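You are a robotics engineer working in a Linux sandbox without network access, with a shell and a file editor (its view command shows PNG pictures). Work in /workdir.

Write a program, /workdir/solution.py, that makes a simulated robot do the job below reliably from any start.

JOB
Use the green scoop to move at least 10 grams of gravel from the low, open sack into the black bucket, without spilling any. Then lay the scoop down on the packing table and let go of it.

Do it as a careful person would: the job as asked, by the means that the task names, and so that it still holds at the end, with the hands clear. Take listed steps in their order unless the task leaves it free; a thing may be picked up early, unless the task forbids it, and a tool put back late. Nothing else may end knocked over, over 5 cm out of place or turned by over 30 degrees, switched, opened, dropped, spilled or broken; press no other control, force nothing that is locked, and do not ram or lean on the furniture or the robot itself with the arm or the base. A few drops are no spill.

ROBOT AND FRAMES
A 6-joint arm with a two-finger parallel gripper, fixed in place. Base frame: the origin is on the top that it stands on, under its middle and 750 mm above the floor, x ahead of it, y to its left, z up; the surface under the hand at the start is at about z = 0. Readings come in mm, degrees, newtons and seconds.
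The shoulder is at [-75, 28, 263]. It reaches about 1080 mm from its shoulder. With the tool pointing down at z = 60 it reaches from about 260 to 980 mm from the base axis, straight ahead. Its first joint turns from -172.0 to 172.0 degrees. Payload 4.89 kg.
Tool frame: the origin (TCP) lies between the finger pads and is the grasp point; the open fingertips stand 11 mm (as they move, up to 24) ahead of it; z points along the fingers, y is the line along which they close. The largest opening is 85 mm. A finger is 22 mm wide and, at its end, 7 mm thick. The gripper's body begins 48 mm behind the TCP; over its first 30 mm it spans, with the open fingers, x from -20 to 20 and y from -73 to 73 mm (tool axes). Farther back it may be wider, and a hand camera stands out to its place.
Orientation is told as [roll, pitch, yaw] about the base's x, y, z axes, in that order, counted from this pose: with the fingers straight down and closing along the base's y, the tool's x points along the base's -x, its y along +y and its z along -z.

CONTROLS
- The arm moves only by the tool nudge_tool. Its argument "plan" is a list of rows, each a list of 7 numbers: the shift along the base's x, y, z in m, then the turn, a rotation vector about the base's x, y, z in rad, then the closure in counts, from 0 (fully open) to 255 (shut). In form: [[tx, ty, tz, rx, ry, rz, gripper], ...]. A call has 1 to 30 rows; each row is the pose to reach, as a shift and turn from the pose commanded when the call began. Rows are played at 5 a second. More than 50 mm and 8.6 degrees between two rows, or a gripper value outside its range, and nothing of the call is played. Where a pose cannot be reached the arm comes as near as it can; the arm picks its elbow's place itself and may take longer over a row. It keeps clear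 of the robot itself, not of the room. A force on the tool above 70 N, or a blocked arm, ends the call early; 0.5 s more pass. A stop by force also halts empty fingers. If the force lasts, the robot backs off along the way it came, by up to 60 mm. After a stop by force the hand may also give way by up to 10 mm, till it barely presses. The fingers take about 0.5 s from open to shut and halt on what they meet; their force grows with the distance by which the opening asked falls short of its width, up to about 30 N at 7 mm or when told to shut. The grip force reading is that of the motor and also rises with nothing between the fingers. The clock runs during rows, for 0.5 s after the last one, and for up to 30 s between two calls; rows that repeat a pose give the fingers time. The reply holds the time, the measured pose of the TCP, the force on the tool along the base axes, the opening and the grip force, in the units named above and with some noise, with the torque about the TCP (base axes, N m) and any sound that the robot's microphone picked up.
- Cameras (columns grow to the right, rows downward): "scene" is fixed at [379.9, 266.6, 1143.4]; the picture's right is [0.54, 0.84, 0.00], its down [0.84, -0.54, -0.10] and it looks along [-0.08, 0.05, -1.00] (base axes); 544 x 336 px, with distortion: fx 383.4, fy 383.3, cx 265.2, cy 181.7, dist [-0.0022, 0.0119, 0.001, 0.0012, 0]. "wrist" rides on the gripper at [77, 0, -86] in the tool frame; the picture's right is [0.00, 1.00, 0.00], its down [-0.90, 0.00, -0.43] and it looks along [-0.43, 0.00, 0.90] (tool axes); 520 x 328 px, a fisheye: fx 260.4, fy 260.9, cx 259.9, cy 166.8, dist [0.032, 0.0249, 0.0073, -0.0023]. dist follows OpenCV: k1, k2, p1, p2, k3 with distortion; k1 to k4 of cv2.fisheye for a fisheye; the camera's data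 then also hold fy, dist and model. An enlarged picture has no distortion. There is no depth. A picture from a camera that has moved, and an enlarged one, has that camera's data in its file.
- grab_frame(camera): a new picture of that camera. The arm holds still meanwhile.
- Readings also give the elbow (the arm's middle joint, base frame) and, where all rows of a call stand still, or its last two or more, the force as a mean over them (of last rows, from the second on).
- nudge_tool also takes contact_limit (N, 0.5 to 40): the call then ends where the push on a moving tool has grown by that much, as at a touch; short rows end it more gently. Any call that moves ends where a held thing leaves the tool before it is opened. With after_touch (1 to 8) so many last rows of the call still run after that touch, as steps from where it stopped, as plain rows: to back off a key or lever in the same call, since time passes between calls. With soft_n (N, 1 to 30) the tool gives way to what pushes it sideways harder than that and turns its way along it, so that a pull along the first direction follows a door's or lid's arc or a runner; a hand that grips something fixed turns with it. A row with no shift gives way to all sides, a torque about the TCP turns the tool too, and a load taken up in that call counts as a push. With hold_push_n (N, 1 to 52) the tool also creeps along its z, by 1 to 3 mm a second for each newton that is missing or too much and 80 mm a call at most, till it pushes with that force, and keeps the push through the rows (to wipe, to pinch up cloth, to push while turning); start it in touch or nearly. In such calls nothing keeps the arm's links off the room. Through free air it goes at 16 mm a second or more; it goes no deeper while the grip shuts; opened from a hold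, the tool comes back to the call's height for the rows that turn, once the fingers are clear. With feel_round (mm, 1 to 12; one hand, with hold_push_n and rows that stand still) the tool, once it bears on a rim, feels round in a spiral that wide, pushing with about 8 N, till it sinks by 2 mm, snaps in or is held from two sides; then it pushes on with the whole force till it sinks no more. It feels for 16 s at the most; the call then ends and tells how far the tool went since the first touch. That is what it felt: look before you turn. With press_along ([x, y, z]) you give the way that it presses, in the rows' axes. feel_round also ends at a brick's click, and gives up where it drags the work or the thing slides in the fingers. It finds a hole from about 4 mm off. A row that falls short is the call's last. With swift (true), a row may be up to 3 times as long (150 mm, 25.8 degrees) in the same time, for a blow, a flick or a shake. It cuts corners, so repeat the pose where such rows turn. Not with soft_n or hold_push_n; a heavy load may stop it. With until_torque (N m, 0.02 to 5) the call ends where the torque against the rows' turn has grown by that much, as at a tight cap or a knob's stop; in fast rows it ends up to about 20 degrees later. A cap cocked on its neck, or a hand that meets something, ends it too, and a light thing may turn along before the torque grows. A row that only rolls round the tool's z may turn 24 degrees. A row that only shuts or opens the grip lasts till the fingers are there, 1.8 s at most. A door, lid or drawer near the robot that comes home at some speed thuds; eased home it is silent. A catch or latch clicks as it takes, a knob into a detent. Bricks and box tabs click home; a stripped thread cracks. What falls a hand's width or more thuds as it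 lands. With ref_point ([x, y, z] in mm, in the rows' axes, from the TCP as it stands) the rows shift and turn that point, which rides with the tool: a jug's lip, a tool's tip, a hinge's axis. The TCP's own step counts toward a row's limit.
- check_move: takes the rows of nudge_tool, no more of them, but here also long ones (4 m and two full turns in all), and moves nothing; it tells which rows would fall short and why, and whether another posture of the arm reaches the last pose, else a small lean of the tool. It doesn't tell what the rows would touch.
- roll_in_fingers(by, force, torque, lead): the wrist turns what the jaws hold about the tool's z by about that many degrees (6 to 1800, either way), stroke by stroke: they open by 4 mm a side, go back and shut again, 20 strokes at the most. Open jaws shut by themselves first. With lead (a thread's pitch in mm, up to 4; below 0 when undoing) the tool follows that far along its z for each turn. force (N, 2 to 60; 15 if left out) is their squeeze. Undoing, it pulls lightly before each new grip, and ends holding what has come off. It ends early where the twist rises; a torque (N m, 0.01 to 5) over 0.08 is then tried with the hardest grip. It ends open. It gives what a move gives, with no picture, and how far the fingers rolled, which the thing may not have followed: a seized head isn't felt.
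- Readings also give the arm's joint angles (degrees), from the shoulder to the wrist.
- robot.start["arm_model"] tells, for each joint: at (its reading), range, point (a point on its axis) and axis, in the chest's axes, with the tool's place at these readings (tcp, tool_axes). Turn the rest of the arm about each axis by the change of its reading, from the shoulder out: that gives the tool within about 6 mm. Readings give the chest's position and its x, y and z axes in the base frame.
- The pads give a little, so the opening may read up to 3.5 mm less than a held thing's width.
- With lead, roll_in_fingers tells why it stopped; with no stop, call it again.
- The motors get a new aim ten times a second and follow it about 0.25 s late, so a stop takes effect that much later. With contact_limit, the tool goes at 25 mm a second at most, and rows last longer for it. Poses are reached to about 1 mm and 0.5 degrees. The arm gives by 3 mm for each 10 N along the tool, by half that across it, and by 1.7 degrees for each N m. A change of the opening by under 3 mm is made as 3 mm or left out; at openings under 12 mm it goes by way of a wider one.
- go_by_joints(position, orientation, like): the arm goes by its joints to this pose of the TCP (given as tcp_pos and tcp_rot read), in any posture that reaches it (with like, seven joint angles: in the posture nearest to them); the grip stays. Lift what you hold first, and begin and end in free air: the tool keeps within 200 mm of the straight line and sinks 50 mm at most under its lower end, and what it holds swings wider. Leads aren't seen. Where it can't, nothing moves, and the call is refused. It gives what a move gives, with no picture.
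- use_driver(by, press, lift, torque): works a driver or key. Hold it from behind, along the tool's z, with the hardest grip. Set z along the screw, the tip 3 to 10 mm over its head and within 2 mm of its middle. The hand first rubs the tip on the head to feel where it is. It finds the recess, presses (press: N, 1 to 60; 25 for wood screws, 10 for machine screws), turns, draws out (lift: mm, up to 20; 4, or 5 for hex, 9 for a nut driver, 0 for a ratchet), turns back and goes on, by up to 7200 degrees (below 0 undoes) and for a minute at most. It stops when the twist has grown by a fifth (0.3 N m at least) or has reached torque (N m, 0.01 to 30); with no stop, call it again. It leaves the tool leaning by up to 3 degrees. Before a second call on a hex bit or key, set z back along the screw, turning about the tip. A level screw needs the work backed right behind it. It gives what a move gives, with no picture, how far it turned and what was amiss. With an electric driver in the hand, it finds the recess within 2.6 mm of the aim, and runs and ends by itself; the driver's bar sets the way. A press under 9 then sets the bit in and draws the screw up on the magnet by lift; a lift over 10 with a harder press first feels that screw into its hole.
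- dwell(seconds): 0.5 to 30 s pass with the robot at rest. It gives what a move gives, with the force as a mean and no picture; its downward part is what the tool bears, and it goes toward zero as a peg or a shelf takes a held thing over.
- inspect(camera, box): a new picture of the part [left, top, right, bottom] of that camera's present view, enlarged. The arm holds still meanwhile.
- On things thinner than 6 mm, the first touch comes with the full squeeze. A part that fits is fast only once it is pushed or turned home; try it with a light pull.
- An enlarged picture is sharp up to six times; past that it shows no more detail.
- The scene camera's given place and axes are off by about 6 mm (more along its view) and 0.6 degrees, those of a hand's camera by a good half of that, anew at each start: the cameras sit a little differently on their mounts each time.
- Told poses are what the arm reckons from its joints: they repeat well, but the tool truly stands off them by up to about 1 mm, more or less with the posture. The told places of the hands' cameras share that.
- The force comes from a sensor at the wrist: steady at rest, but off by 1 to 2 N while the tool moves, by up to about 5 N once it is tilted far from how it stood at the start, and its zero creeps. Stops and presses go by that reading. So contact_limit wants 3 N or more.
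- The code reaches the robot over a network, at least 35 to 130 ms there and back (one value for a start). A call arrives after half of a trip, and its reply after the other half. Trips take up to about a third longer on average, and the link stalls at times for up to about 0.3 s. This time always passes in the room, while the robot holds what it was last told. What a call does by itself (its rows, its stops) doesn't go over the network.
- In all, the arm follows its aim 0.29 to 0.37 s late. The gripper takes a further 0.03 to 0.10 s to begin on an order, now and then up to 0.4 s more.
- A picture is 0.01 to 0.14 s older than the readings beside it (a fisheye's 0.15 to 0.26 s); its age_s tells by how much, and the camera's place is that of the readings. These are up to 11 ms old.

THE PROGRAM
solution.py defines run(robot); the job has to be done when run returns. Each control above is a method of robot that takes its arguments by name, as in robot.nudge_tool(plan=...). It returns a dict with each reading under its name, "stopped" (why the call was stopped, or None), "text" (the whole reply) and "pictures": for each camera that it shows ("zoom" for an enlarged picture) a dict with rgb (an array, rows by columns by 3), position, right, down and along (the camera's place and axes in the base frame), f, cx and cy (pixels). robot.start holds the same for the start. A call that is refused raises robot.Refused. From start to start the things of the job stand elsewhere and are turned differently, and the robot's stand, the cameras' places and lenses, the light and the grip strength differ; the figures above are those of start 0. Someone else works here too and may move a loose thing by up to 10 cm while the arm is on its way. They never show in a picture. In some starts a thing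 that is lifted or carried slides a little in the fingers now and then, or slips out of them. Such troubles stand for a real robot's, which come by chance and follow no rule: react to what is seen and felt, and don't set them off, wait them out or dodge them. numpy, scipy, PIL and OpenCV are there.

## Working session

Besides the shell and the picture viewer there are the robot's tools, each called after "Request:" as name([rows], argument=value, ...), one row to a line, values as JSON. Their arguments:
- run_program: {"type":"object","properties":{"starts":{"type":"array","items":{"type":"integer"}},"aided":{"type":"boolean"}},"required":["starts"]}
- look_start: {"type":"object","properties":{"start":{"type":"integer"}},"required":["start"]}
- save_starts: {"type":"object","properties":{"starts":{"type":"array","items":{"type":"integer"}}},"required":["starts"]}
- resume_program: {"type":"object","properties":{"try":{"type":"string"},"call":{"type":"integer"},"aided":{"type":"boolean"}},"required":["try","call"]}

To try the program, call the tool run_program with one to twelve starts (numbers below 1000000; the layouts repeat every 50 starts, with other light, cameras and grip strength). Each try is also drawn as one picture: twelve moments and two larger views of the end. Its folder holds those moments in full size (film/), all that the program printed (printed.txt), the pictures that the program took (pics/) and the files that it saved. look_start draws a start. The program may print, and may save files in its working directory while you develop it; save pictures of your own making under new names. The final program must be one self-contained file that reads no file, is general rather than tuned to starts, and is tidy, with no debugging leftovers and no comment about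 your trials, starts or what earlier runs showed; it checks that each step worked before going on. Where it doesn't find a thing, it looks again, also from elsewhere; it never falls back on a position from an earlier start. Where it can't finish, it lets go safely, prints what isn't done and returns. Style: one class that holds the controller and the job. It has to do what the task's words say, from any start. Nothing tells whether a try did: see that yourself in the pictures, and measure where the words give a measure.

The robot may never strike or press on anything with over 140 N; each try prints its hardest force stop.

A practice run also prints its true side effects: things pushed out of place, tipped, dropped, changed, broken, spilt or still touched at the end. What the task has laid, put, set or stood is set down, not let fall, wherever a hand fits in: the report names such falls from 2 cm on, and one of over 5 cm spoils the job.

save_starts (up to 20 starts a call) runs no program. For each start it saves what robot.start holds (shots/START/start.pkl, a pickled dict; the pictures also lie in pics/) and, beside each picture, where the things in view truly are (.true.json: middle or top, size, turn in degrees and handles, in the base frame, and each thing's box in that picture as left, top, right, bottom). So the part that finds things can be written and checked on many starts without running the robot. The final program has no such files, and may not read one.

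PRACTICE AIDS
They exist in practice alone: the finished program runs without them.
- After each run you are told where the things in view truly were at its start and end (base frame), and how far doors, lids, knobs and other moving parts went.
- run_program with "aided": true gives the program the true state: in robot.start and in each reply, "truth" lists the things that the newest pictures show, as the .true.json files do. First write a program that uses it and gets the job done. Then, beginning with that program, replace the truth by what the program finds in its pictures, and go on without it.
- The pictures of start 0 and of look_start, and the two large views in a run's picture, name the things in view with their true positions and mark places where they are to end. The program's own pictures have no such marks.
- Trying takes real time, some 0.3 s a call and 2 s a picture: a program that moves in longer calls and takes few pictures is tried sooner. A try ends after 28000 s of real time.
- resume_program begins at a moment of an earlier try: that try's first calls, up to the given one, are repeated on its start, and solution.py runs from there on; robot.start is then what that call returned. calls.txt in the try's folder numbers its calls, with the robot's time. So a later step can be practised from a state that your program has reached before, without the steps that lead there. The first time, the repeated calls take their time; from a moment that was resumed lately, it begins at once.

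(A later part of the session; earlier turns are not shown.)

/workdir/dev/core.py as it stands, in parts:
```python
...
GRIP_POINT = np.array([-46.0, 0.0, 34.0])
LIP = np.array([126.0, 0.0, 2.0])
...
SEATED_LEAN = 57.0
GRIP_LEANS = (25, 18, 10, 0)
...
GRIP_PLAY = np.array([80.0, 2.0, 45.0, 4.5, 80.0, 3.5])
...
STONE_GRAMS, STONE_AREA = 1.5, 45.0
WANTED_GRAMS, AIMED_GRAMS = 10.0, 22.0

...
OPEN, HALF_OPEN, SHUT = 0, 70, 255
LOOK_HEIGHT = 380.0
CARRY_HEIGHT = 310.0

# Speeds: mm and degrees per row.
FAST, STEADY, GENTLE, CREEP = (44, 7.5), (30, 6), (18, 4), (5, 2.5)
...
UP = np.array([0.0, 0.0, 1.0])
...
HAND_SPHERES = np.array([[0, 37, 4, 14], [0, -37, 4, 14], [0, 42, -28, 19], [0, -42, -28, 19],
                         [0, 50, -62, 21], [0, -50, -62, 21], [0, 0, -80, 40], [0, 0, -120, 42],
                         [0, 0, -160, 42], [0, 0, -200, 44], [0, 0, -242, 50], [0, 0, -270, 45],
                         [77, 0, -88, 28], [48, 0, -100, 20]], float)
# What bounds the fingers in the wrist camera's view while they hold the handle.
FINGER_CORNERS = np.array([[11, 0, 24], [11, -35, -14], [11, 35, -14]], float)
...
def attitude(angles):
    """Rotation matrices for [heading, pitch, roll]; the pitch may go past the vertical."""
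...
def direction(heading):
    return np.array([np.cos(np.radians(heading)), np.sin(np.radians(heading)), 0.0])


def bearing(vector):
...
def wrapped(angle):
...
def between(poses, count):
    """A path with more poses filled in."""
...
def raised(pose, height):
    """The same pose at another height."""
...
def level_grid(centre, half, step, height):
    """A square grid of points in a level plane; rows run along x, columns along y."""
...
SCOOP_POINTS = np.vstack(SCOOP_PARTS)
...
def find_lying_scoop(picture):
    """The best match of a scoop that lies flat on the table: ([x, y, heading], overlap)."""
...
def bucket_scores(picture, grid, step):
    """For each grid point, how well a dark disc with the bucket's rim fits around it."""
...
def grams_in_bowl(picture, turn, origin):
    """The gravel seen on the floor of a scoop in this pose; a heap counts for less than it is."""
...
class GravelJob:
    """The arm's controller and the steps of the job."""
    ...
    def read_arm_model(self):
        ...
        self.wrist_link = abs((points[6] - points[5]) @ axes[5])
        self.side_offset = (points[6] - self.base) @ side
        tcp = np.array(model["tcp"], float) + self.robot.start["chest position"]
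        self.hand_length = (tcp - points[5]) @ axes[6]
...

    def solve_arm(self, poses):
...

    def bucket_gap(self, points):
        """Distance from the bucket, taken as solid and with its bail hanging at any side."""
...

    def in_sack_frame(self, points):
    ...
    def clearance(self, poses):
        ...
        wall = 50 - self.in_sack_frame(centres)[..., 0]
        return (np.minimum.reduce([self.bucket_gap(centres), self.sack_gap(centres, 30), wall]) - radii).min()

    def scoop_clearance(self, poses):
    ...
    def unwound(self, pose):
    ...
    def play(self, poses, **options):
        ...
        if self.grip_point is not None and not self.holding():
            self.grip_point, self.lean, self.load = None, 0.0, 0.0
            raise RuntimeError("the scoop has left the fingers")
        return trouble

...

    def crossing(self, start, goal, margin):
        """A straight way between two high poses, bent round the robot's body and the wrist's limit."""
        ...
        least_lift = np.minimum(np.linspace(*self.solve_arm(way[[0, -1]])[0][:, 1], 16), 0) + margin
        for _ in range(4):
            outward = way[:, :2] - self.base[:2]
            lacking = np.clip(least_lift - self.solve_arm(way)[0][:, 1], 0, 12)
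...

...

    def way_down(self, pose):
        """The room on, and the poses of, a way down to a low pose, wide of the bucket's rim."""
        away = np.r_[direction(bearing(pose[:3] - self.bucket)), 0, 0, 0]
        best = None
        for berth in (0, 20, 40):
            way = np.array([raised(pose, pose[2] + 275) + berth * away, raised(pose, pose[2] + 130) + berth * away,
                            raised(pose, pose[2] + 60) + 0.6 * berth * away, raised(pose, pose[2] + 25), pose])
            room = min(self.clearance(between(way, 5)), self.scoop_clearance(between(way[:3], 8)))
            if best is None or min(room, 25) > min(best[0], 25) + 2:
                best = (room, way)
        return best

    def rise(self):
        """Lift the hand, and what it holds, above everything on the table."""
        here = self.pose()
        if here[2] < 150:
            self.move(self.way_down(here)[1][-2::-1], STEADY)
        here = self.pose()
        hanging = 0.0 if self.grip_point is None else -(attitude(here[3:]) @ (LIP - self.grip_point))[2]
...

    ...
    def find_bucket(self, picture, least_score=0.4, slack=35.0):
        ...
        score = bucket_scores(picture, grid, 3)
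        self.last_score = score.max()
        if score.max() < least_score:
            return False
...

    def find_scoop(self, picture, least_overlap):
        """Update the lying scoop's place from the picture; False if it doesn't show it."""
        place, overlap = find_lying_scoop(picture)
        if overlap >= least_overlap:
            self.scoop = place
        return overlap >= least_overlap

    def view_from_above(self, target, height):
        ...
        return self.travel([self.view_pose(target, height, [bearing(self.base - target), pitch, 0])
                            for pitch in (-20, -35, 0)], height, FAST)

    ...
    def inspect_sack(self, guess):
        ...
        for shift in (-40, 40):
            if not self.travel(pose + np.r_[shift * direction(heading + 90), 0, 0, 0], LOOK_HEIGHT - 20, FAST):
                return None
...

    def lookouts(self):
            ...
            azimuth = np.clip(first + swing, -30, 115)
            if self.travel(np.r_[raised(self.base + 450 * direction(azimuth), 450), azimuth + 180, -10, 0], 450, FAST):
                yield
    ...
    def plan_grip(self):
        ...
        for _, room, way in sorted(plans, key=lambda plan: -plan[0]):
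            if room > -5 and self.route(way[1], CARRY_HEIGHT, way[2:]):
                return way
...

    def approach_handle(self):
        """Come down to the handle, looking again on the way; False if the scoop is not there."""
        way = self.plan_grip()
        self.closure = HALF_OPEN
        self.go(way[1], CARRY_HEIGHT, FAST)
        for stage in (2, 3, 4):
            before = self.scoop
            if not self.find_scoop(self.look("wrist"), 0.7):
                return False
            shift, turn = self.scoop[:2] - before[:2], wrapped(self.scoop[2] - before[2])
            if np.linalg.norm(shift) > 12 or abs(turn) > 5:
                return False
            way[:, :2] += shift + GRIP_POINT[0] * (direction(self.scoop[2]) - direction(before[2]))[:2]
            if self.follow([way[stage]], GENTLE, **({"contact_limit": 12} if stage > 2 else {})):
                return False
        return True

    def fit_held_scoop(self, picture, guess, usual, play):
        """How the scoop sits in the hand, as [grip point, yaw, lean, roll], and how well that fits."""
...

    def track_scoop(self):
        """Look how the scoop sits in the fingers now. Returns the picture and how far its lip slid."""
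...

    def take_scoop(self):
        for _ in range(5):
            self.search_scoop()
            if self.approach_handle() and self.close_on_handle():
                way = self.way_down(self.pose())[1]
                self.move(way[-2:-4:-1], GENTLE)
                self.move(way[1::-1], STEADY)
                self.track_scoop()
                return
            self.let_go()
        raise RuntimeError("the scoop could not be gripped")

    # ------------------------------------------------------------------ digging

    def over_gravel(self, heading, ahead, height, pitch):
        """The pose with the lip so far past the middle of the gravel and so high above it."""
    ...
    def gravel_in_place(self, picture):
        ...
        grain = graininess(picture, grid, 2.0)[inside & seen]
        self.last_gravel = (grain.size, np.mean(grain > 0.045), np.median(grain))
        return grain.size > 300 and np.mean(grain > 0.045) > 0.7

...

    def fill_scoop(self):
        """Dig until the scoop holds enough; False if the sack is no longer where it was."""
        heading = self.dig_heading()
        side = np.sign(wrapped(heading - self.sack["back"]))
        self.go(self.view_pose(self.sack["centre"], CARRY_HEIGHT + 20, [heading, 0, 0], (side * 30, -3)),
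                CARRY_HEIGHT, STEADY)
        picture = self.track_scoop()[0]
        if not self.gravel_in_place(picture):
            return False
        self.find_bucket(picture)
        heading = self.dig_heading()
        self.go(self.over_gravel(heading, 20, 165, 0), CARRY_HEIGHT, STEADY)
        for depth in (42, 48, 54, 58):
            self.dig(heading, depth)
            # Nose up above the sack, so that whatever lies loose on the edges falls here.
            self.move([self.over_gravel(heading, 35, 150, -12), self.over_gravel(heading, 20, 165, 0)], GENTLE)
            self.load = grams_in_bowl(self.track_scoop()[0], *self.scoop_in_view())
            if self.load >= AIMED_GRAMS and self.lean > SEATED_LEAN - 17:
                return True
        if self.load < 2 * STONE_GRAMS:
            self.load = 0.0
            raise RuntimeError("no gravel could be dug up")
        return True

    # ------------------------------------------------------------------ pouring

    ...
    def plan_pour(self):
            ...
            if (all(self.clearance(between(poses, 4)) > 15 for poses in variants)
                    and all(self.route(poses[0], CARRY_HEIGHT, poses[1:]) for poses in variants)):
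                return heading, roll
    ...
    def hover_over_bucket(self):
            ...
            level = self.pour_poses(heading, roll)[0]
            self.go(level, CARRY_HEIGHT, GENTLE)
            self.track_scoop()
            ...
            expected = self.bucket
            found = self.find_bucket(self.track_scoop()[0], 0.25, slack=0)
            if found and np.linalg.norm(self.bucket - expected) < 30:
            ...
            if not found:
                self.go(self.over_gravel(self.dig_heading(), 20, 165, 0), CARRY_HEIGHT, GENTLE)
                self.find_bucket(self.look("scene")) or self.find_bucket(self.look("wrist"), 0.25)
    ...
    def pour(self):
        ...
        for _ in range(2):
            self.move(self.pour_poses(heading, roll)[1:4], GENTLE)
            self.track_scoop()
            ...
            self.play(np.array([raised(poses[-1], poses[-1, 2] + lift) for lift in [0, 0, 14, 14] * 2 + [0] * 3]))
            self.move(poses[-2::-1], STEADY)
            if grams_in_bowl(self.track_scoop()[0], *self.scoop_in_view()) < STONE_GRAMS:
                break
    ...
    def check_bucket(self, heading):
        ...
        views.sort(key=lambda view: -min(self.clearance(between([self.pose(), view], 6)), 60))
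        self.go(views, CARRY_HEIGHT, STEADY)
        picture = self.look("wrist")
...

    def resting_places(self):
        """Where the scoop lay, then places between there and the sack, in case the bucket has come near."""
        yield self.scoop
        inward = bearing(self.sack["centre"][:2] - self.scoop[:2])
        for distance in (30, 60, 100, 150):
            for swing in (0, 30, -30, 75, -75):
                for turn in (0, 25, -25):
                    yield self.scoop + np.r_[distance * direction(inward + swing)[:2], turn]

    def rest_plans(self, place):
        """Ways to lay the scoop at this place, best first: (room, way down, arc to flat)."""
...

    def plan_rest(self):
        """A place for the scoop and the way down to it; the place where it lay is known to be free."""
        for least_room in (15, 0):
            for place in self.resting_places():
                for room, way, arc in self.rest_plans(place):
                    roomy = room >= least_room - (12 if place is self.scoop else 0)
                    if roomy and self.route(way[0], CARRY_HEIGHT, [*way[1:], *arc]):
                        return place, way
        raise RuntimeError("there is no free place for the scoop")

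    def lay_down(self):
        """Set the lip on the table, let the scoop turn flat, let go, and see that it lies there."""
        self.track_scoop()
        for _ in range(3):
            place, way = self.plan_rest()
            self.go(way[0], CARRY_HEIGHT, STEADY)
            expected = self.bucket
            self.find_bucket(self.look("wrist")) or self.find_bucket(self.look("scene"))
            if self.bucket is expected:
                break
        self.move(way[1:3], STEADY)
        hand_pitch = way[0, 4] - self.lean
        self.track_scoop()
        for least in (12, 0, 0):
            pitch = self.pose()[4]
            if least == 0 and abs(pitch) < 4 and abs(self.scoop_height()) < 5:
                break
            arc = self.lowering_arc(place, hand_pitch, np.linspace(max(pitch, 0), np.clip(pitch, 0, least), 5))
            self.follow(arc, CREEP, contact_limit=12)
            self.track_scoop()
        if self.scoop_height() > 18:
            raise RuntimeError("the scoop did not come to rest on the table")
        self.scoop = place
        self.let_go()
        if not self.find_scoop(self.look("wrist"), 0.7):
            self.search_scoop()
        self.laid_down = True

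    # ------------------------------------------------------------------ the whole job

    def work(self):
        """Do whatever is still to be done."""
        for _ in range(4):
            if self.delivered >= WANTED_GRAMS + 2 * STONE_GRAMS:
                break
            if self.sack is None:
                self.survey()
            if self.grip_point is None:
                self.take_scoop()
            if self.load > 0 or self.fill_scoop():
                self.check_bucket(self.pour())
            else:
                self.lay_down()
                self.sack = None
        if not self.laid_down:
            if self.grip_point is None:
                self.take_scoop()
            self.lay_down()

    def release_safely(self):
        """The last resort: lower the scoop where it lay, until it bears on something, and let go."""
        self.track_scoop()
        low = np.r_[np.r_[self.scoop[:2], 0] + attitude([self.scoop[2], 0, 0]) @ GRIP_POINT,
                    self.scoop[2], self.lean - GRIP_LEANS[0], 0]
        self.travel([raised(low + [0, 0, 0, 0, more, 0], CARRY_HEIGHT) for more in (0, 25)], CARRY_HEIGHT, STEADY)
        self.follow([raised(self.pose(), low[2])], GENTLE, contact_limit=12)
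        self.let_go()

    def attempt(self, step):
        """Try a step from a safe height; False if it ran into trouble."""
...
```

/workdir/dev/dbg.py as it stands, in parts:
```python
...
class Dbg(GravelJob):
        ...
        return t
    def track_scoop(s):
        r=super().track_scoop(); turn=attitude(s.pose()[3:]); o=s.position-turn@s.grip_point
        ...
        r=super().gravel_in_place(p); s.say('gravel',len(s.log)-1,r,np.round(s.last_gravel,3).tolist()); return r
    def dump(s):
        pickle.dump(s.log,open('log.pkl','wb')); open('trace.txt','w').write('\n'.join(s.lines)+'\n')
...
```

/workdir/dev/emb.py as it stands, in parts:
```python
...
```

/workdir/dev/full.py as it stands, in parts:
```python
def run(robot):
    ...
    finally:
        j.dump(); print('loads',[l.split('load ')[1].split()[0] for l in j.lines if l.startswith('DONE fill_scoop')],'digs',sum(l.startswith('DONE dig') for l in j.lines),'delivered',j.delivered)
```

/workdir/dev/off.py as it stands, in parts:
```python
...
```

```bash
cd /workdir/dev; cp core.py core_v3.py; python3 - <<'E'
import re
s=open('core.py').read()
def rep(a,b):
    global s
    assert s.count(a)==1,(s.count(a),a)
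    s=s.replace(a,b)
def method(name,new):
    """replace a whole method"""
    global s
    m=re.search(r'    def %s\(.*?(?=\n    def |\n    # ----|\n\n\ndef )'%name,s,re.S)
    assert m,name
    s=s[:m.start()]+(new.strip('\n')+'\n' if new else '')+s[m.end()+(0 if new else 1):]

rep("WANTED_GRAMS, AIMED_GRAMS = 10.0, 22.0","WANTED_GRAMS, AIMED_GRAMS = 10.0, 16.0")
rep("CARRY_HEIGHT = 310.0\n","CARRY_HEIGHT = 310.0\nCLEAR_HEIGHT = 245.0\n")
rep("# What bounds the fingers","""# The robot keeps off its own body: the least angle of joint 2 over that of joint 1, and the elbow's most.
LEAST_LIFT = ([15, 33, 40, 50, 72, 120], [-45, -22, -18, -15.5, -15, 4.5])
MOST_BEND = 158.0
# What bounds the fingers""")
rep("""    return np.array([np.cos(np.radians(heading)), np.sin(np.radians(heading)), 0.0])""",
"""    angle = np.radians(heading)
    return np.stack([np.cos(angle), np.sin(angle), np.zeros_like(angle)], -1)""")
rep("""        self.side_offset = (points[6] - self.base) @ side
""","""        self.shoulder_offset = (points[1] - self.base) @ side
        self.side_offset = (points[6] - self.base) @ side
""")
rep("""    def bucket_gap(self, points):""",'''    def body_room(self, poses):
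        """Roughly how much nearer to the base each pose may lie before the arm meets the robot itself."""
        joints, centres, _ = self.solve_arm(poses)
        upper_arm = attitude(joints[:, :3] * [1, 1, 0])
        hand = (centres[:, :len(HAND_SPHERES)] - self.base) @ upper_arm
        hand_gap = np.hypot(hand[..., 0], hand[..., 1] - self.shoulder_offset) - HAND_SPHERES[:, 3]
        return np.minimum.reduce([hand_gap.min(1) - 85, 7 * (MOST_BEND - joints[:, 2]),
                                  7 * (joints[:, 1] - np.interp(joints[:, 0], *LEAST_LIFT))])

    def bucket_gap(self, points):''')
rep("""        return (np.minimum.reduce([self.bucket_gap(centres), self.sack_gap(centres, 30), wall]) - radii).min()
""","""        gaps = np.minimum.reduce([self.bucket_gap(centres), self.sack_gap(centres, 30), wall]) - radii
        return min(gaps.min(), self.body_room(poses).min())
""")
method('crossing','''
    def eased(self, poses, room=28.0):
        """The nearest poses that keep the arm off the robot's body and the wrist off its end stops."""
        poses = np.array(poses, float)
        outward = direction(bearing(poses[:, :3] - self.base))
        for _ in range(10):
            poses[:, :3] += 0.7 * np.clip(room - self.body_room(poses), 0, 60)[:, None] * outward
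        joints = self.solve_arm(poses)[0]
        twist = joints[:, 5] + 360 * np.round((joints[:, 0] + 180 - poses[:, 3] - joints[:, 5]) / 360)
        poses[:, 3] += twist - np.clip(twist, -168, 168)
        return poses

    def aloft(self, poses, room=28.0):
        """The poses raised so that the hand passes over everything, and the scoop too, should it tip."""
        poses = np.array(poses, float)
        poses[:, 2] = np.maximum(poses[:, 2], CARRY_HEIGHT)
        if self.grip_point is not None:
            tipped = attitude(poses[:, 3:] + [0, max(SEATED_LEAN - self.lean, 0), 0])
            lowest = (tipped[:, 2] @ (SCOOP_POINTS - self.grip_point).T).min(1)
            poses[:, 2] = np.maximum(poses[:, 2], CLEAR_HEIGHT - lowest)
        return self.eased(poses, room)
''')
method('route','''
    def route(self, goal, onward=()):
        """A high way to the goal such that the robot can follow it and the onward poses, or None."""
        for room in (28, 80):
            ends = self.aloft([self.pose(), self.unwound(goal)], room)
            way = [*self.aloft(np.linspace(*ends, 16), room), goal]
            # A rotation vector of nearly a full turn has no steady axis, so the check stops before that.
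            rows = takewhile(lambda row: np.linalg.norm(row[3:6]) < 5.3, self.rows(np.array([*way, *onward])))
            if "short" not in self.robot.check_move(plan=list(rows))["text"]:
                return way
        return None
''')
method('travel','''
    def travel(self, goals, speed):
        """Go to the first of these goals that is in reach; False if none is."""
        for goal in np.atleast_2d(goals):
            way = self.route(goal)
            if way is not None:
                self.move(way, speed)
                return True
        return False
''')
method('go','''
    def go(self, goals, speed):
        if not self.travel(goals, speed):
            raise RuntimeError("a pose is out of reach")
''')
method('way_down','''
    def way_down(self, pose):
        """The room on, and the poses of, a way down to a low pose, wide of the bucket's rim."""
        away = direction(bearing(pose[:3] - self.bucket))
        best = None
        for berth in (0, 20, 40):
            way = np.tile(self.unwound(pose), (5, 1))
            way[:, :3] += np.outer([130, 130, 60, 25, 0], UP) + np.outer([1, 1, 0.6, 0, 0], berth * away)
            way[:3] = [*self.aloft(way[:1]), *self.eased(way[1:3])]
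            room = min(self.clearance(between(way, 5)), self.scoop_clearance(between(way[:3], 8)))
            if best is None or min(room, 25) > min(best[0], 25) + 2:
                best = (room, way)
        return best
''')
method('rise','''
    def rise(self):
        """Lift the hand, and what it holds, above everything on the table."""
        here = self.pose()
        self.move(self.way_down(here)[1][-2::-1] if here[2] < 170 else self.aloft([here]), STEADY)
''')
rep("""                            for pitch in (-20, -35, 0)], height, FAST)""","""                            for pitch in (-20, -35, 0)], FAST)""")
rep("0, 0, 0], LOOK_HEIGHT - 20, FAST):","0, 0, 0], FAST):")
rep("azimuth + 180, -10, 0], 450, FAST):","azimuth + 180, -10, 0], FAST):")
rep("self.route(way[1], CARRY_HEIGHT, way[2:])","self.route(way[1], way[2:])")
method('find_scoop','''
    def find_scoop(self, picture, least_overlap):
        """Take the lying scoop's place from the picture; False if it doesn't show it."""
        place, overlap = find_lying_scoop(picture)
        self.scoop = place if overlap >= least_overlap else None
        return self.scoop is not None
''')
method('approach_handle','''
    def approach_handle(self):
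        """Come down to the handle, looking again on the way; False if the scoop has moved."""
        way = self.plan_grip()
        self.closure = HALF_OPEN
        self.go(way[1], FAST)
        for stage, slack in ((2, 22), (3, 12), (4, 12)):
            before = self.scoop
            if not self.find_scoop(self.look("wrist"), 0.7):
                return False
            shift, turn = self.scoop[:2] - before[:2], wrapped(self.scoop[2] - before[2])
            if np.linalg.norm(shift) > slack or abs(turn) > 5:
                return False
            way[:, :2] += shift + GRIP_POINT[0] * (direction(self.scoop[2]) - direction(before[2]))[:2]
            if self.follow([way[stage]], GENTLE, **({"contact_limit": 12} if stage > 2 else {})):
                return False
        return True
''')
method('track_scoop','''
    def grip_worn(self):
        """Whether the scoop has slid so far in the fingers that it should be gripped anew before digging."""
        return self.grip_point[0] < -72 or self.grip_point[2] > 47 or self.lean > 72

    def dangling(self):
        """Whether the handle has slid past the palm, so that the scoop can't be held level."""
        return self.grip_point[0] < -92 or self.lean > 88

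    def track_scoop(self):
        """Look how the scoop sits in the fingers now. Returns the picture."""
        picture = self.look("wrist")
        fit, quality = self.fit_held_scoop(picture, self.held_fit, np.r_[GRIP_POINT, 0, 35, 0] + self.fit_bias, GRIP_PLAY)
        if quality < 0.5:
            return picture
        self.held_fit, steady = fit, not self.dangling()
        x, _, z, _, lean, _ = fit - self.fit_bias
        grip_point = np.array([x, 0.0, z])
        slid = attitude([0, lean, 0]) @ (LIP - grip_point) - attitude([0, self.lean, 0]) @ (LIP - self.grip_point)
        if np.linalg.norm(slid) > 5:
            self.grip_point, self.lean = grip_point, lean
        if steady and self.dangling():
            self.load = 0.0
            raise RuntimeError("the scoop has slid to the end of its handle")
        return picture
''')
method('take_scoop','''
    def take_scoop(self):
        for _ in range(6):
            if self.scoop is None:
                self.search_scoop()
            if self.approach_handle() and self.close_on_handle():
                way = self.way_down(self.pose())[1]
                self.move(way[3:1:-1], GENTLE)
                self.move(way[1::-1], STEADY)
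                self.track_scoop()
                return
            self.let_go()
        self.scoop = None
        raise RuntimeError("the scoop could not be gripped")
''')
rep("""            self.grip_point, self.lean, self.load = None, 0.0, 0.0
""","""            self.scoop, self.grip_point, self.lean, self.load = None, None, 0.0, 0.0
""")
method('fill_scoop','''
    def fill_scoop(self):
        """Dig until the scoop holds enough or its grip is worn; False if the sack is no longer there."""
        heading = self.dig_heading()
        side = np.sign(wrapped(heading - self.sack["back"]))
        self.go(self.view_pose(self.sack["centre"], CARRY_HEIGHT + 20, [heading, 0, 0], (side * 30, -3)), FAST)
        picture = self.track_scoop()
        if not self.gravel_in_place(picture):
            return False
        self.find_bucket(picture)
        heading = self.dig_heading()
        self.go(self.over_gravel(heading, 20, 165, 0), STEADY)
        for depth in (44, 50, 54, 58):
            if self.grip_worn():
                return True
            self.dig(heading, depth)
            # Nose up above the sack, so that whatever lies loose on the edges falls here.
            self.move([self.over_gravel(heading, 35, 150, -12), self.over_gravel(heading, 20, 165, 0)], GENTLE)
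            self.load = grams_in_bowl(self.track_scoop(), *self.scoop_in_view())
            if self.load >= AIMED_GRAMS and self.lean > SEATED_LEAN - 17:
                return True
        if self.load < STONE_GRAMS:
            raise RuntimeError("no gravel could be dug up")
        return True
''')
rep("self.route(poses[0], CARRY_HEIGHT, poses[1:])","self.route(poses[0], poses[1:])")
rep("self.go(level, CARRY_HEIGHT, GENTLE)","self.go(level, GENTLE)")
rep("self.find_bucket(self.track_scoop()[0], 0.25, slack=0)","self.find_bucket(self.track_scoop(), 0.25, slack=0)")
rep("20, 165, 0), CARRY_HEIGHT, GENTLE)","20, 165, 0), GENTLE)")
rep("""            self.move(poses[-2::-1], STEADY)
            if grams_in_bowl(self.track_scoop()[0], *self.scoop_in_view()) < STONE_GRAMS:""",
"""            self.move(poses[-2:1:-1], STEADY)
            if grams_in_bowl(self.track_scoop(), *self.scoop_in_view()) < STONE_GRAMS:""")
rep("self.move(self.pour_poses(heading, roll)[1:4], GENTLE)","self.move(self.pour_poses(heading, roll)[2:4], GENTLE)")
rep("self.go(views, CARRY_HEIGHT, STEADY)","self.go(views, STEADY)")
method('resting_places','''
    def resting_places(self):
        """Places on the open table before the sack, the lip towards it, nearest to where the scoop lay first."""
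        back = self.sack["back"]
        places = [np.r_[(self.sack["centre"] + attitude([back, 0, 0]) @ [-distance, side, 0])[:2], back]
                  for distance in (400, 450, 500) for side in np.linspace(-0.6, 0.6, 5) * self.sack["half"][1]]
        return sorted(places, key=lambda place: np.linalg.norm(place[:2] - self.scoop[:2]))
''')
method('rest_plans','')
method('plan_rest','''
    def plan_rest(self):
        """A place for the scoop and the way down to it, so that it has to turn little in the fingers."""
        for lean in GRIP_LEANS[2:] if self.dangling() else (SEATED_LEAN, *GRIP_LEANS):
            pitch = max(self.lean - lean, 4)
            for place in self.resting_places():
                arc = self.lowering_arc(place, pitch - self.lean, np.linspace(pitch, 0, 5))
                room, way = self.way_down(raised(arc[0], arc[0, 2] + 5))
                room = min(room, self.clearance(arc), self.scoop_clearance([arc[0], np.r_[arc[-1, :4], 0, 0]]))
                if room > 22 and self.route(way[0], [*way[1:], *arc]):
                    return place, way
        raise RuntimeError("there is no free place for the scoop")
''')
method('lay_down','''
    def lay_down(self):
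        """Set the lip on the table, let the scoop turn flat, let go, and see that it lies there."""
        self.track_scoop()
        for _ in range(3):
            place, way = self.plan_rest()
            self.go(way[0], FAST)
            bucket, lean = self.bucket, self.lean
            self.find_bucket(self.track_scoop()) or self.find_bucket(self.look("scene"))
            if self.bucket is bucket and abs(self.lean - lean) < 8:
                break
        self.move(way[1:3], STEADY)
        hand_pitch = way[0, 4] - self.lean
        self.track_scoop()
        for least in (12, 0, 0):
            pitch = self.pose()[4]
            if abs(pitch) < 5 and abs(self.scoop_height()) < 5:
                break
            arc = self.lowering_arc(place, hand_pitch, np.linspace(max(pitch, 0), least if pitch > 18 else 0, 5))
            self.follow(arc, CREEP, contact_limit=12)
            self.track_scoop()
        if self.scoop_height() > 18:
            raise RuntimeError("the scoop did not come to rest on the table")
        self.load = 0.0
        self.let_go()
        if not (self.view_from_above(np.r_[place[:2], 20], LOOK_HEIGHT - 50) and self.find_scoop(self.look("wrist"), 0.7)):
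            self.search_scoop()
        self.laid_down = True
''')
method('work','''
    def work(self):
        """Do whatever is still to be done."""
        for _ in range(14):
            if self.delivered >= WANTED_GRAMS + 2 * STONE_GRAMS:
                break
            if self.sack is None:
                self.survey()
            if self.grip_point is None:
                self.take_scoop()
            elif self.load >= STONE_GRAMS:
                self.check_bucket(self.pour())
            elif self.grip_worn():
                self.lay_down()
            elif not self.fill_scoop():
                self.lay_down()
                self.sack = None
        if not self.laid_down:
            if self.grip_point is None:
                self.take_scoop()
            self.lay_down()
''')
method('release_safely','''
    def release_safely(self):
        """The last resort: lower the scoop where it lay, until it bears on something, and let go."""
        low = np.r_[np.r_[self.scoop[:2], 0] + attitude([self.scoop[2], 0, 0]) @ GRIP_POINT, self.scoop[2], self.lean, 0]
        way = self.way_down(low)[1]
        if not self.travel(way[0], STEADY):
            way = [raised(self.pose(), low[2])]
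        self.follow(way, GENTLE, contact_limit=12)
        self.let_go()
''')
rep("""        for _ in range(4):
            if self.attempt(self.work):""","""        for _ in range(6):
            if self.attempt(self.work):""")
rep("        self.last_score = score.max()\n","")
rep("        self.last_gravel = (grain.size, np.mean(grain > 0.045), np.median(grain))\n","")
open('core.py','w').write(s)

d=open('dbg.py').read()
a=d.index("    def track_scoop(s):"); b=d.index("    def dump(s):")
d=d[:a]+'''    def fit_held_scoop(s,*a):
        r=super().fit_held_scoop(*a); s.quality=r[1]; return r
    def track_scoop(s):
        try: return super().track_scoop()
        finally:
            turn=attitude(s.pose()[3:]); o=s.position-turn@s.grip_point
            s.say('track',len(s.log)-1,s.tag,s.grip_point,round(s.lean,1),'q',round(s.quality,2),'lip',o+turn@LIP,'pitch',round(s.pose()[4],1),'c',o+turn@[0,0,21.5],truth(s.robot.last))
    def find_bucket(s,p,*a,**k):
        c,h=((100,0),900) if s.bucket is None else (s.bucket,300)
        r=super().find_bucket(p,*a,**k); s.say('bucket',len(s.log)-1,r,round(float(bucket_scores(p,level_grid(c,h,3,208),3).max()),2),s.bucket); return r
    def find_scoop(s,p,*a):
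        r=super().find_scoop(p,*a); s.say('scoop',len(s.log)-1,s.scoop,truth(s.robot.last)); return r
    def gravel_in_place(s,p):
        r=super().gravel_in_place(p); s.say('gravel',len(s.log)-1,r); return r
'''+d[b:]
d=d.replace("'delivered',j.delivered)","'delivered',j.delivered)")
open('dbg.py','w').write(d)
E
grep -n "CARRY_HEIGHT\|track_scoop()\[" core.py; python3 -c "exec(open('core.py').read())"; sed -n '/def lowering_arc/,/def plan_rest/p' core.py
```

```text
45:CARRY_HEIGHT = 310.0
619:        poses[:, 2] = np.maximum(poses[:, 2], CARRY_HEIGHT)
934:        self.go(self.view_pose(self.sack["centre"], CARRY_HEIGHT + 20, [heading, 0, 0], (side * 30, -3)), FAST)
    def lowering_arc(self, place, hand_pitch, pitches):
        """Poses that keep the lip on the table and draw it back while the scoop turns flat in the fingers."""
        heading = place[2]
        lip = np.r_[place[:2], 0] + attitude([heading, 0, 0]) @ LIP
        arc = np.array([self.lip_pose(lip + 0.008 * pitch ** 2 * direction(heading), heading, pitch) for pitch in pitches])
        arc[:, 4] = hand_pitch + self.lean
        return arc

    def resting_places(self):
        """Places on the open table before the sack, the lip towards it, nearest to where the scoop lay first."""
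        back = self.sack["back"]
        places = [np.r_[(self.sack["centre"] + attitude([back, 0, 0]) @ [-distance, side, 0])[:2], back]
                  for distance in (400, 450, 500) for side in np.linspace(-0.6, 0.6, 5) * self.sack["half"][1]]
        return sorted(places, key=lambda place: np.linalg.norm(place[:2] - self.scoop[:2]))

    def plan_rest(self):
```

```bash
cd /workdir/dev; cat > t17.py <<'E'
from lay import *
import time
class Fake:
    Refused=KeyError
    def __init__(s,st): s.start=st
    def check_move(s,plan): return {'text':'ok'}
def job(s):
    st=pickle.load(open(f'/workdir/shots/{s}/start.pkl','rb')); j=GravelJob(Fake(st)); T=layout(s); k=T['open gravel sack']; back=k['yaw']+90
    j.sack={'centre':np.r_[np.array(k['centre'])[:2]+15*direction(back)[:2],120],'back':back,'half':np.array([100,150.])}
    j.bucket=np.r_[T['bucket']['centre'][:2],208]; j.scoop=np.r_[T['plastic scoop']['centre'][:2],T['plastic scoop']['yaw']]
    return j
if __name__=='__main__':
  for s in range(40):
    j=job(s); t=time.time()
    try:
        way=j.plan_grip(); room=j.way_down(way[-1])[0]; o=f'grip lean {-way[-1,4]:.0f} skew {wrapped(way[-1,3]-j.scoop[2]):.0f} room {room:.0f} push {np.linalg.norm(way[:3,:2]-way[-1,:2],axis=1).round()}'
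        j.grip_point=GRIP_POINT; j.lean=-way[-1,4]; p=way[-1].copy(); p[4]=0; r,w=j.way_down(p); o+=f' lift room {r:.0f} top {w[0,:3].round()}'
    except RuntimeError as e: o=str(e)
    t1=time.time()-t; t=time.time()
    j.grip_point=GRIP_POINT; j.lean=50.
    place,way=j.plan_rest(); o+=f' | rest {j.in_sack_frame(np.r_[place[:2],0])[:2].round()} hand {way[-1,4]-j.lean:.0f}'
    print(s,o,f'{t1:.1f} {time.time()-t:.1f}')
E
python3 t17.py
```

```text
0 grip lean -0 skew 0 room 18 push [0. 0. 0.] lift room 18 top [ 70. 572. 407.] | rest [-500.   90.] hand -46 0.4 0.0
1 grip lean -0 skew 0 room 18 push [0. 0. 0.] lift room 18 top [132. 523. 407.] | rest [-450.   90.] hand -46 0.4 0.0
2 grip lean -0 skew 0 room 18 push [0. 0. 0.] lift room 18 top [ 88. 508. 407.] | rest [-500.   45.] hand -46 0.4 0.0
3 grip lean 25 skew 0 room 152 push [0. 0. 0.] lift room 123 top [ 60. 616. 363.] | rest [-500.   90.] hand -46 0.4 0.0
4 grip lean -0 skew 0 room 18 push [27.  0.  0.] lift room 18 top [  4. 450. 407.] | rest [-500.   45.] hand -46 0.4 0.0
5 grip lean 25 skew -4 room 17 push [0. 0. 0.] lift room 17 top [ 30. 528. 363.] | rest [-500.   90.] hand -46 0.4 0.0
6 grip lean 25 skew 0 room 172 push [0. 0. 0.] lift room 97 top [106. 605. 363.] | rest [-450.   90.] hand -46 0.4 0.0
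7 grip lean -0 skew 0 room 18 push [0. 0. 0.] lift room 18 top [148. 578. 407.] | rest [-450.   90.] hand -46 0.4 0.0
8 grip lean 25 skew 0 room 28 push [24.  0.  0.] lift room 28 top [-32. 471. 363.] | rest [-500.  -45.] hand -46 0.4 0.0
9 grip lean 25 skew 0 room 43 push [0. 0. 0.] lift room 30 top [ 96. 533. 363.] | rest [-450.   45.] hand -46 0.4 0.0
10 grip lean 18 skew 0 room 19 push [0. 0. 0.] lift room 19 top [126. 506. 378.] | rest [-500.   45.] hand -46 0.4 0.0
11 grip lean 25 skew 0 room 44 push [0. 0. 0.] lift room 44 top [ 81. 479. 363.] | rest [-500.   45.] hand -46 0.4 0.0
12 grip lean -0 skew 0 room 18 push [0. 0. 0.] lift room 18 top [168. 551. 407.] | rest [-400.   90.] hand -46 0.4 0.0
13 grip lean 25 skew 0 room 137 push [0. 0. 0.] lift room 137 top [123. 601. 363.] | rest [-500.   90.] hand -46 0.4 0.0
14 grip lean 25 skew 0 room 60 push [0. 0. 0.] lift room 53 top [  2. 520. 363.] | rest [-500.   90.] hand -46 0.4 0.0
15 grip lean 25 skew 0 room 28 push [95.  0.  0.] lift room 22 top [ 24. 508. 363.] | rest [-500.  -45.] hand -46 0.4 0.0
16 grip lean -0 skew 0 room 19 push [91.  1.  0.] lift room 5 top [ 39. 439. 407.] | rest [-500.  -45.] hand -46 0.4 0.0
17 grip lean -0 skew 0 room 18 push [0. 0. 0.] lift room 18 top [143. 522. 407.] | rest [-450.   90.] hand -46 0.4 0.0
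18 grip lean -0 skew 0 room 20 push [89. 40. 24.] lift room 5 top [104. 428. 407.] | rest [-500.  -45.] hand -46 0.4 0.1
19 grip lean -0 skew 0 room 16 push [94. 21. 12.] lift room 1 top [118. 426. 407.] | rest [-500.  -45.] hand -46 0.4 0.1
20 grip lean 25 skew 0 room 28 push [50.  0.  0.] lift room 28 top [-27. 473. 363.] | rest [-500.    0.] hand -46 0.4 0.0
21 grip lean 25 skew 0 room 113 push [0. 0. 0.] lift room 113 top [152. 631. 363.] | rest [-450.   90.] hand -46 0.4 0.0
22 grip lean -0 skew 0 room 18 push [0. 0. 0.] lift room 18 top [177. 551. 407.] | rest [-400.   90.] hand -46 0.4 0.0
23 grip lean 10 skew 0 room 21 push [40. 40. 24.] lift room 21 top [215. 600. 393.] | rest [-450.   45.] hand -46 0.4 0.1
24 grip lean 25 skew 0 room 24 push [0. 0. 0.] lift room 24 top [ 36. 501. 363.] | rest [-500.   90.] hand -46 0.4 0.0
25 grip lean 25 skew 0 room 94 push [0. 0. 0.] lift room 94 top [ -4. 574. 363.] | rest [-500.   90.] hand -46 0.4 0.0
26 grip lean -0 skew 0 room 21 push [96. 40. 24.] lift room 11 top [ 26. 443. 407.] | rest [-500.   45.] hand -46 0.4 0.2
27 grip lean 25 skew 0 room 28 push [75.  0.  0.] lift room 27 top [  5. 515. 363.] | rest [-500.    0.] hand -46 0.4 0.1
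28 grip lean 25 skew 0 room 139 push [0. 0. 0.] lift room 67 top [ 70. 636. 363.] | rest [-500.   90.] hand -46 0.4 0.0
29 grip lean -0 skew 0 room 18 push [0. 0. 0.] lift room 18 top [ 83. 436. 407.] | rest [-500.    0.] hand -46 0.4 0.0
30 grip lean 25 skew 0 room 28 push [0. 0. 0.] lift room 28 top [155. 489. 363.] | rest [-450.   45.] hand -46 0.4 0.0
31 grip lean 25 skew 0 room 40 push [0. 0. 0.] lift room 40 top [ 84. 533. 363.] | rest [-500.  -45.] hand -46 0.4 0.0
32 grip lean 25 skew 0 room 24 push [0. 0. 0.] lift room 24 top [240. 507. 363.] | rest [-400.   90.] hand -46 0.4 0.0
33 grip lean 25 skew 0 room 188 push [0. 0. 0.] lift room 133 top [ 39. 648. 363.] | rest [-500.   90.] hand -46 0.4 0.0
34 grip lean 25 skew 0 room 11 push [75.  0.  0.] lift room 11 top [ 36. 507. 363.] | rest [-500.   45.] hand -46 0.4 0.0
35 grip lean -0 skew 8 room 18 push [0. 0. 0.] lift room 18 top [ 88. 548. 407.] | rest [-500.   90.] hand -46 0.4 0.0
36 grip lean 25 skew 0 room 48 push [0. 0. 0.] lift room 48 top [291. 627. 363.] | rest [-400.   90.] hand -46 0.4 0.0
37 grip lean 25 skew 0 room 38 push [0. 0. 0.] lift room 28 top [330. 267. 363.] | rest [-500.   -0.] hand -46 0.4 0.1
38 grip lean -0 skew 0 room 16 push [111.  44.  24.] lift room 1 top [110. 427. 407.] | rest [-500.  -45.] hand -46 0.4 0.1
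39 grip lean 25 skew 0 room 28 push [85.  0.  0.] lift room 23 top [ -6. 498. 363.] | rest [-500.  -45.] hand -46 0.5 0.0
```

```bash
cd /workdir/dev; cat > t18.py <<'E'
from t17 import *
for s in (0,7,22,34):
    j=job(s); h=j.scoop[2]; place=np.r_[j.scoop[:2],0]+attitude([h,0,0])@GRIP_POINT
    for lean in (25,10,0):
        r,way=j.way_down(np.r_[place,h,-lean,0]); P=between(way,5)
        J,C,R=j.solve_arm(P)
        g=j.bucket_gap(C)-R; k=np.unravel_index(g.argmin(),g.shape)
        print(s,lean,round(r),'body',j.body_room(P).min().round(),'bucket',g.min().round(),k,C[k],'sack',(j.sack_gap(C,30)-R).min().round(),J[-1])
E
python3 t18.py
```

```text
0 25 -1 body 168.0 bucket -1.0 (np.int64(19), np.int64(20)) [125.3 467.5 253.2] sack 298.0 [ 85.8  39.6 109.7 149.5 115.  -90.2]
0 10 12 body 169.0 bucket 12.0 (np.int64(19), np.int64(19)) [138.2 453.5 270.4] sack 260.0 [ 79.7  36.7 111.6 149.4  99.9 -96.4]
0 0 18 body 176.0 bucket 18.0 (np.int64(19), np.int64(19)) [170.8 442.7 276. ] sack 234.0 [  75.4   35.7  112.2  147.9   90.  -100.6]
7 25 -12 body 190.0 bucket -12.0 (np.int64(19), np.int64(20)) [186.9 452.2 246.2] sack 238.0 [ 78.1  40.3 110.1 154.5 114.7 -99.8]
7 10 10 body 198.0 bucket 10.0 (np.int64(19), np.int64(19)) [199.3 445.7 267.9] sack 206.0 [  72.2   37.5  110.4  150.5   99.7 -105. ]
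7 0 18 body 199.0 bucket 18.0 (np.int64(19), np.int64(18)) [194.3 452.1 276. ] sack 184.0 [  68.1   36.8  109.9  146.7   90.  -108.9]
22 25 -37 body 120.0 bucket -37.0 (np.int64(19), np.int64(17)) [184.6 343.3 221.2] sack 142.0 [ 56.7  37.4 128.2 184.3  73.2 139.5]
22 10 1 body 150.0 bucket 1.0 (np.int64(19), np.int64(18)) [216.  379.3 258.7] sack 160.0 [ 61.5  34.5 120.3 162.6  83.8 141.9]
22 0 18 body 179.0 bucket 18.0 (np.int64(19), np.int64(19)) [250.6 404.1 276. ] sack 170.0 [ 64.2  35.  113.8 148.8  90.  144.2]
34 25 11 body 28.0 bucket 11.0 (np.int64(19), np.int64(20)) [129.9 199.3 213.7] sack 284.0 [  79.1   36.9  149.9  210.1   99.2 -159.8]
34 10 5 body 28.0 bucket 5.0 (np.int64(19), np.int64(20)) [153.  234.2 255.9] sack 273.0 [  75.4   26.6  144.6  180.7   93.1 -161.8]
34 0 18 body 28.0 bucket 18.0 (np.int64(19), np.int64(20)) [170.7 263.6 276.1] sack 265.0 [  73.5   23.9  139.5  163.4   90.  -163.5]
```

```bash
cd /workdir/dev; sed -i 's/\*self.eased(way\[1:3\])\]/*self.eased(way[1:3], 50)]/' core.py; python3 t17.py | sed -n '17p;19p;20p;27p;39p'; cd ..; python3 dev/emb.py full
```

```text
16 grip lean -0 skew 0 room 26 push [91. 19.  0.] lift room 14 top [ 39. 439. 407.] | rest [-500.  -45.] hand -46 0.4 0.0
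18 grip lean -0 skew 0 room 20 push [89. 42. 24.] lift room 11 top [ 78. 430. 407.] | rest [-500.  -45.] hand -46 0.4 0.1
19 grip lean -0 skew 0 room 23 push [94. 32. 13.] lift room 11 top [ 92. 429. 407.] | rest [-500.  -45.] hand -46 0.4 0.1
26 grip lean 10 skew 0 room 17 push [111.  27.  26.] lift room 12 top [ 23. 481. 393.] | rest [-500.   45.] hand -46 0.4 0.2
38 grip lean -0 skew 0 room 17 push [111.  54.  28.] lift room 11 top [ 83. 430. 407.] | rest [-500.  -45.] hand -46 0.4 0.1
```

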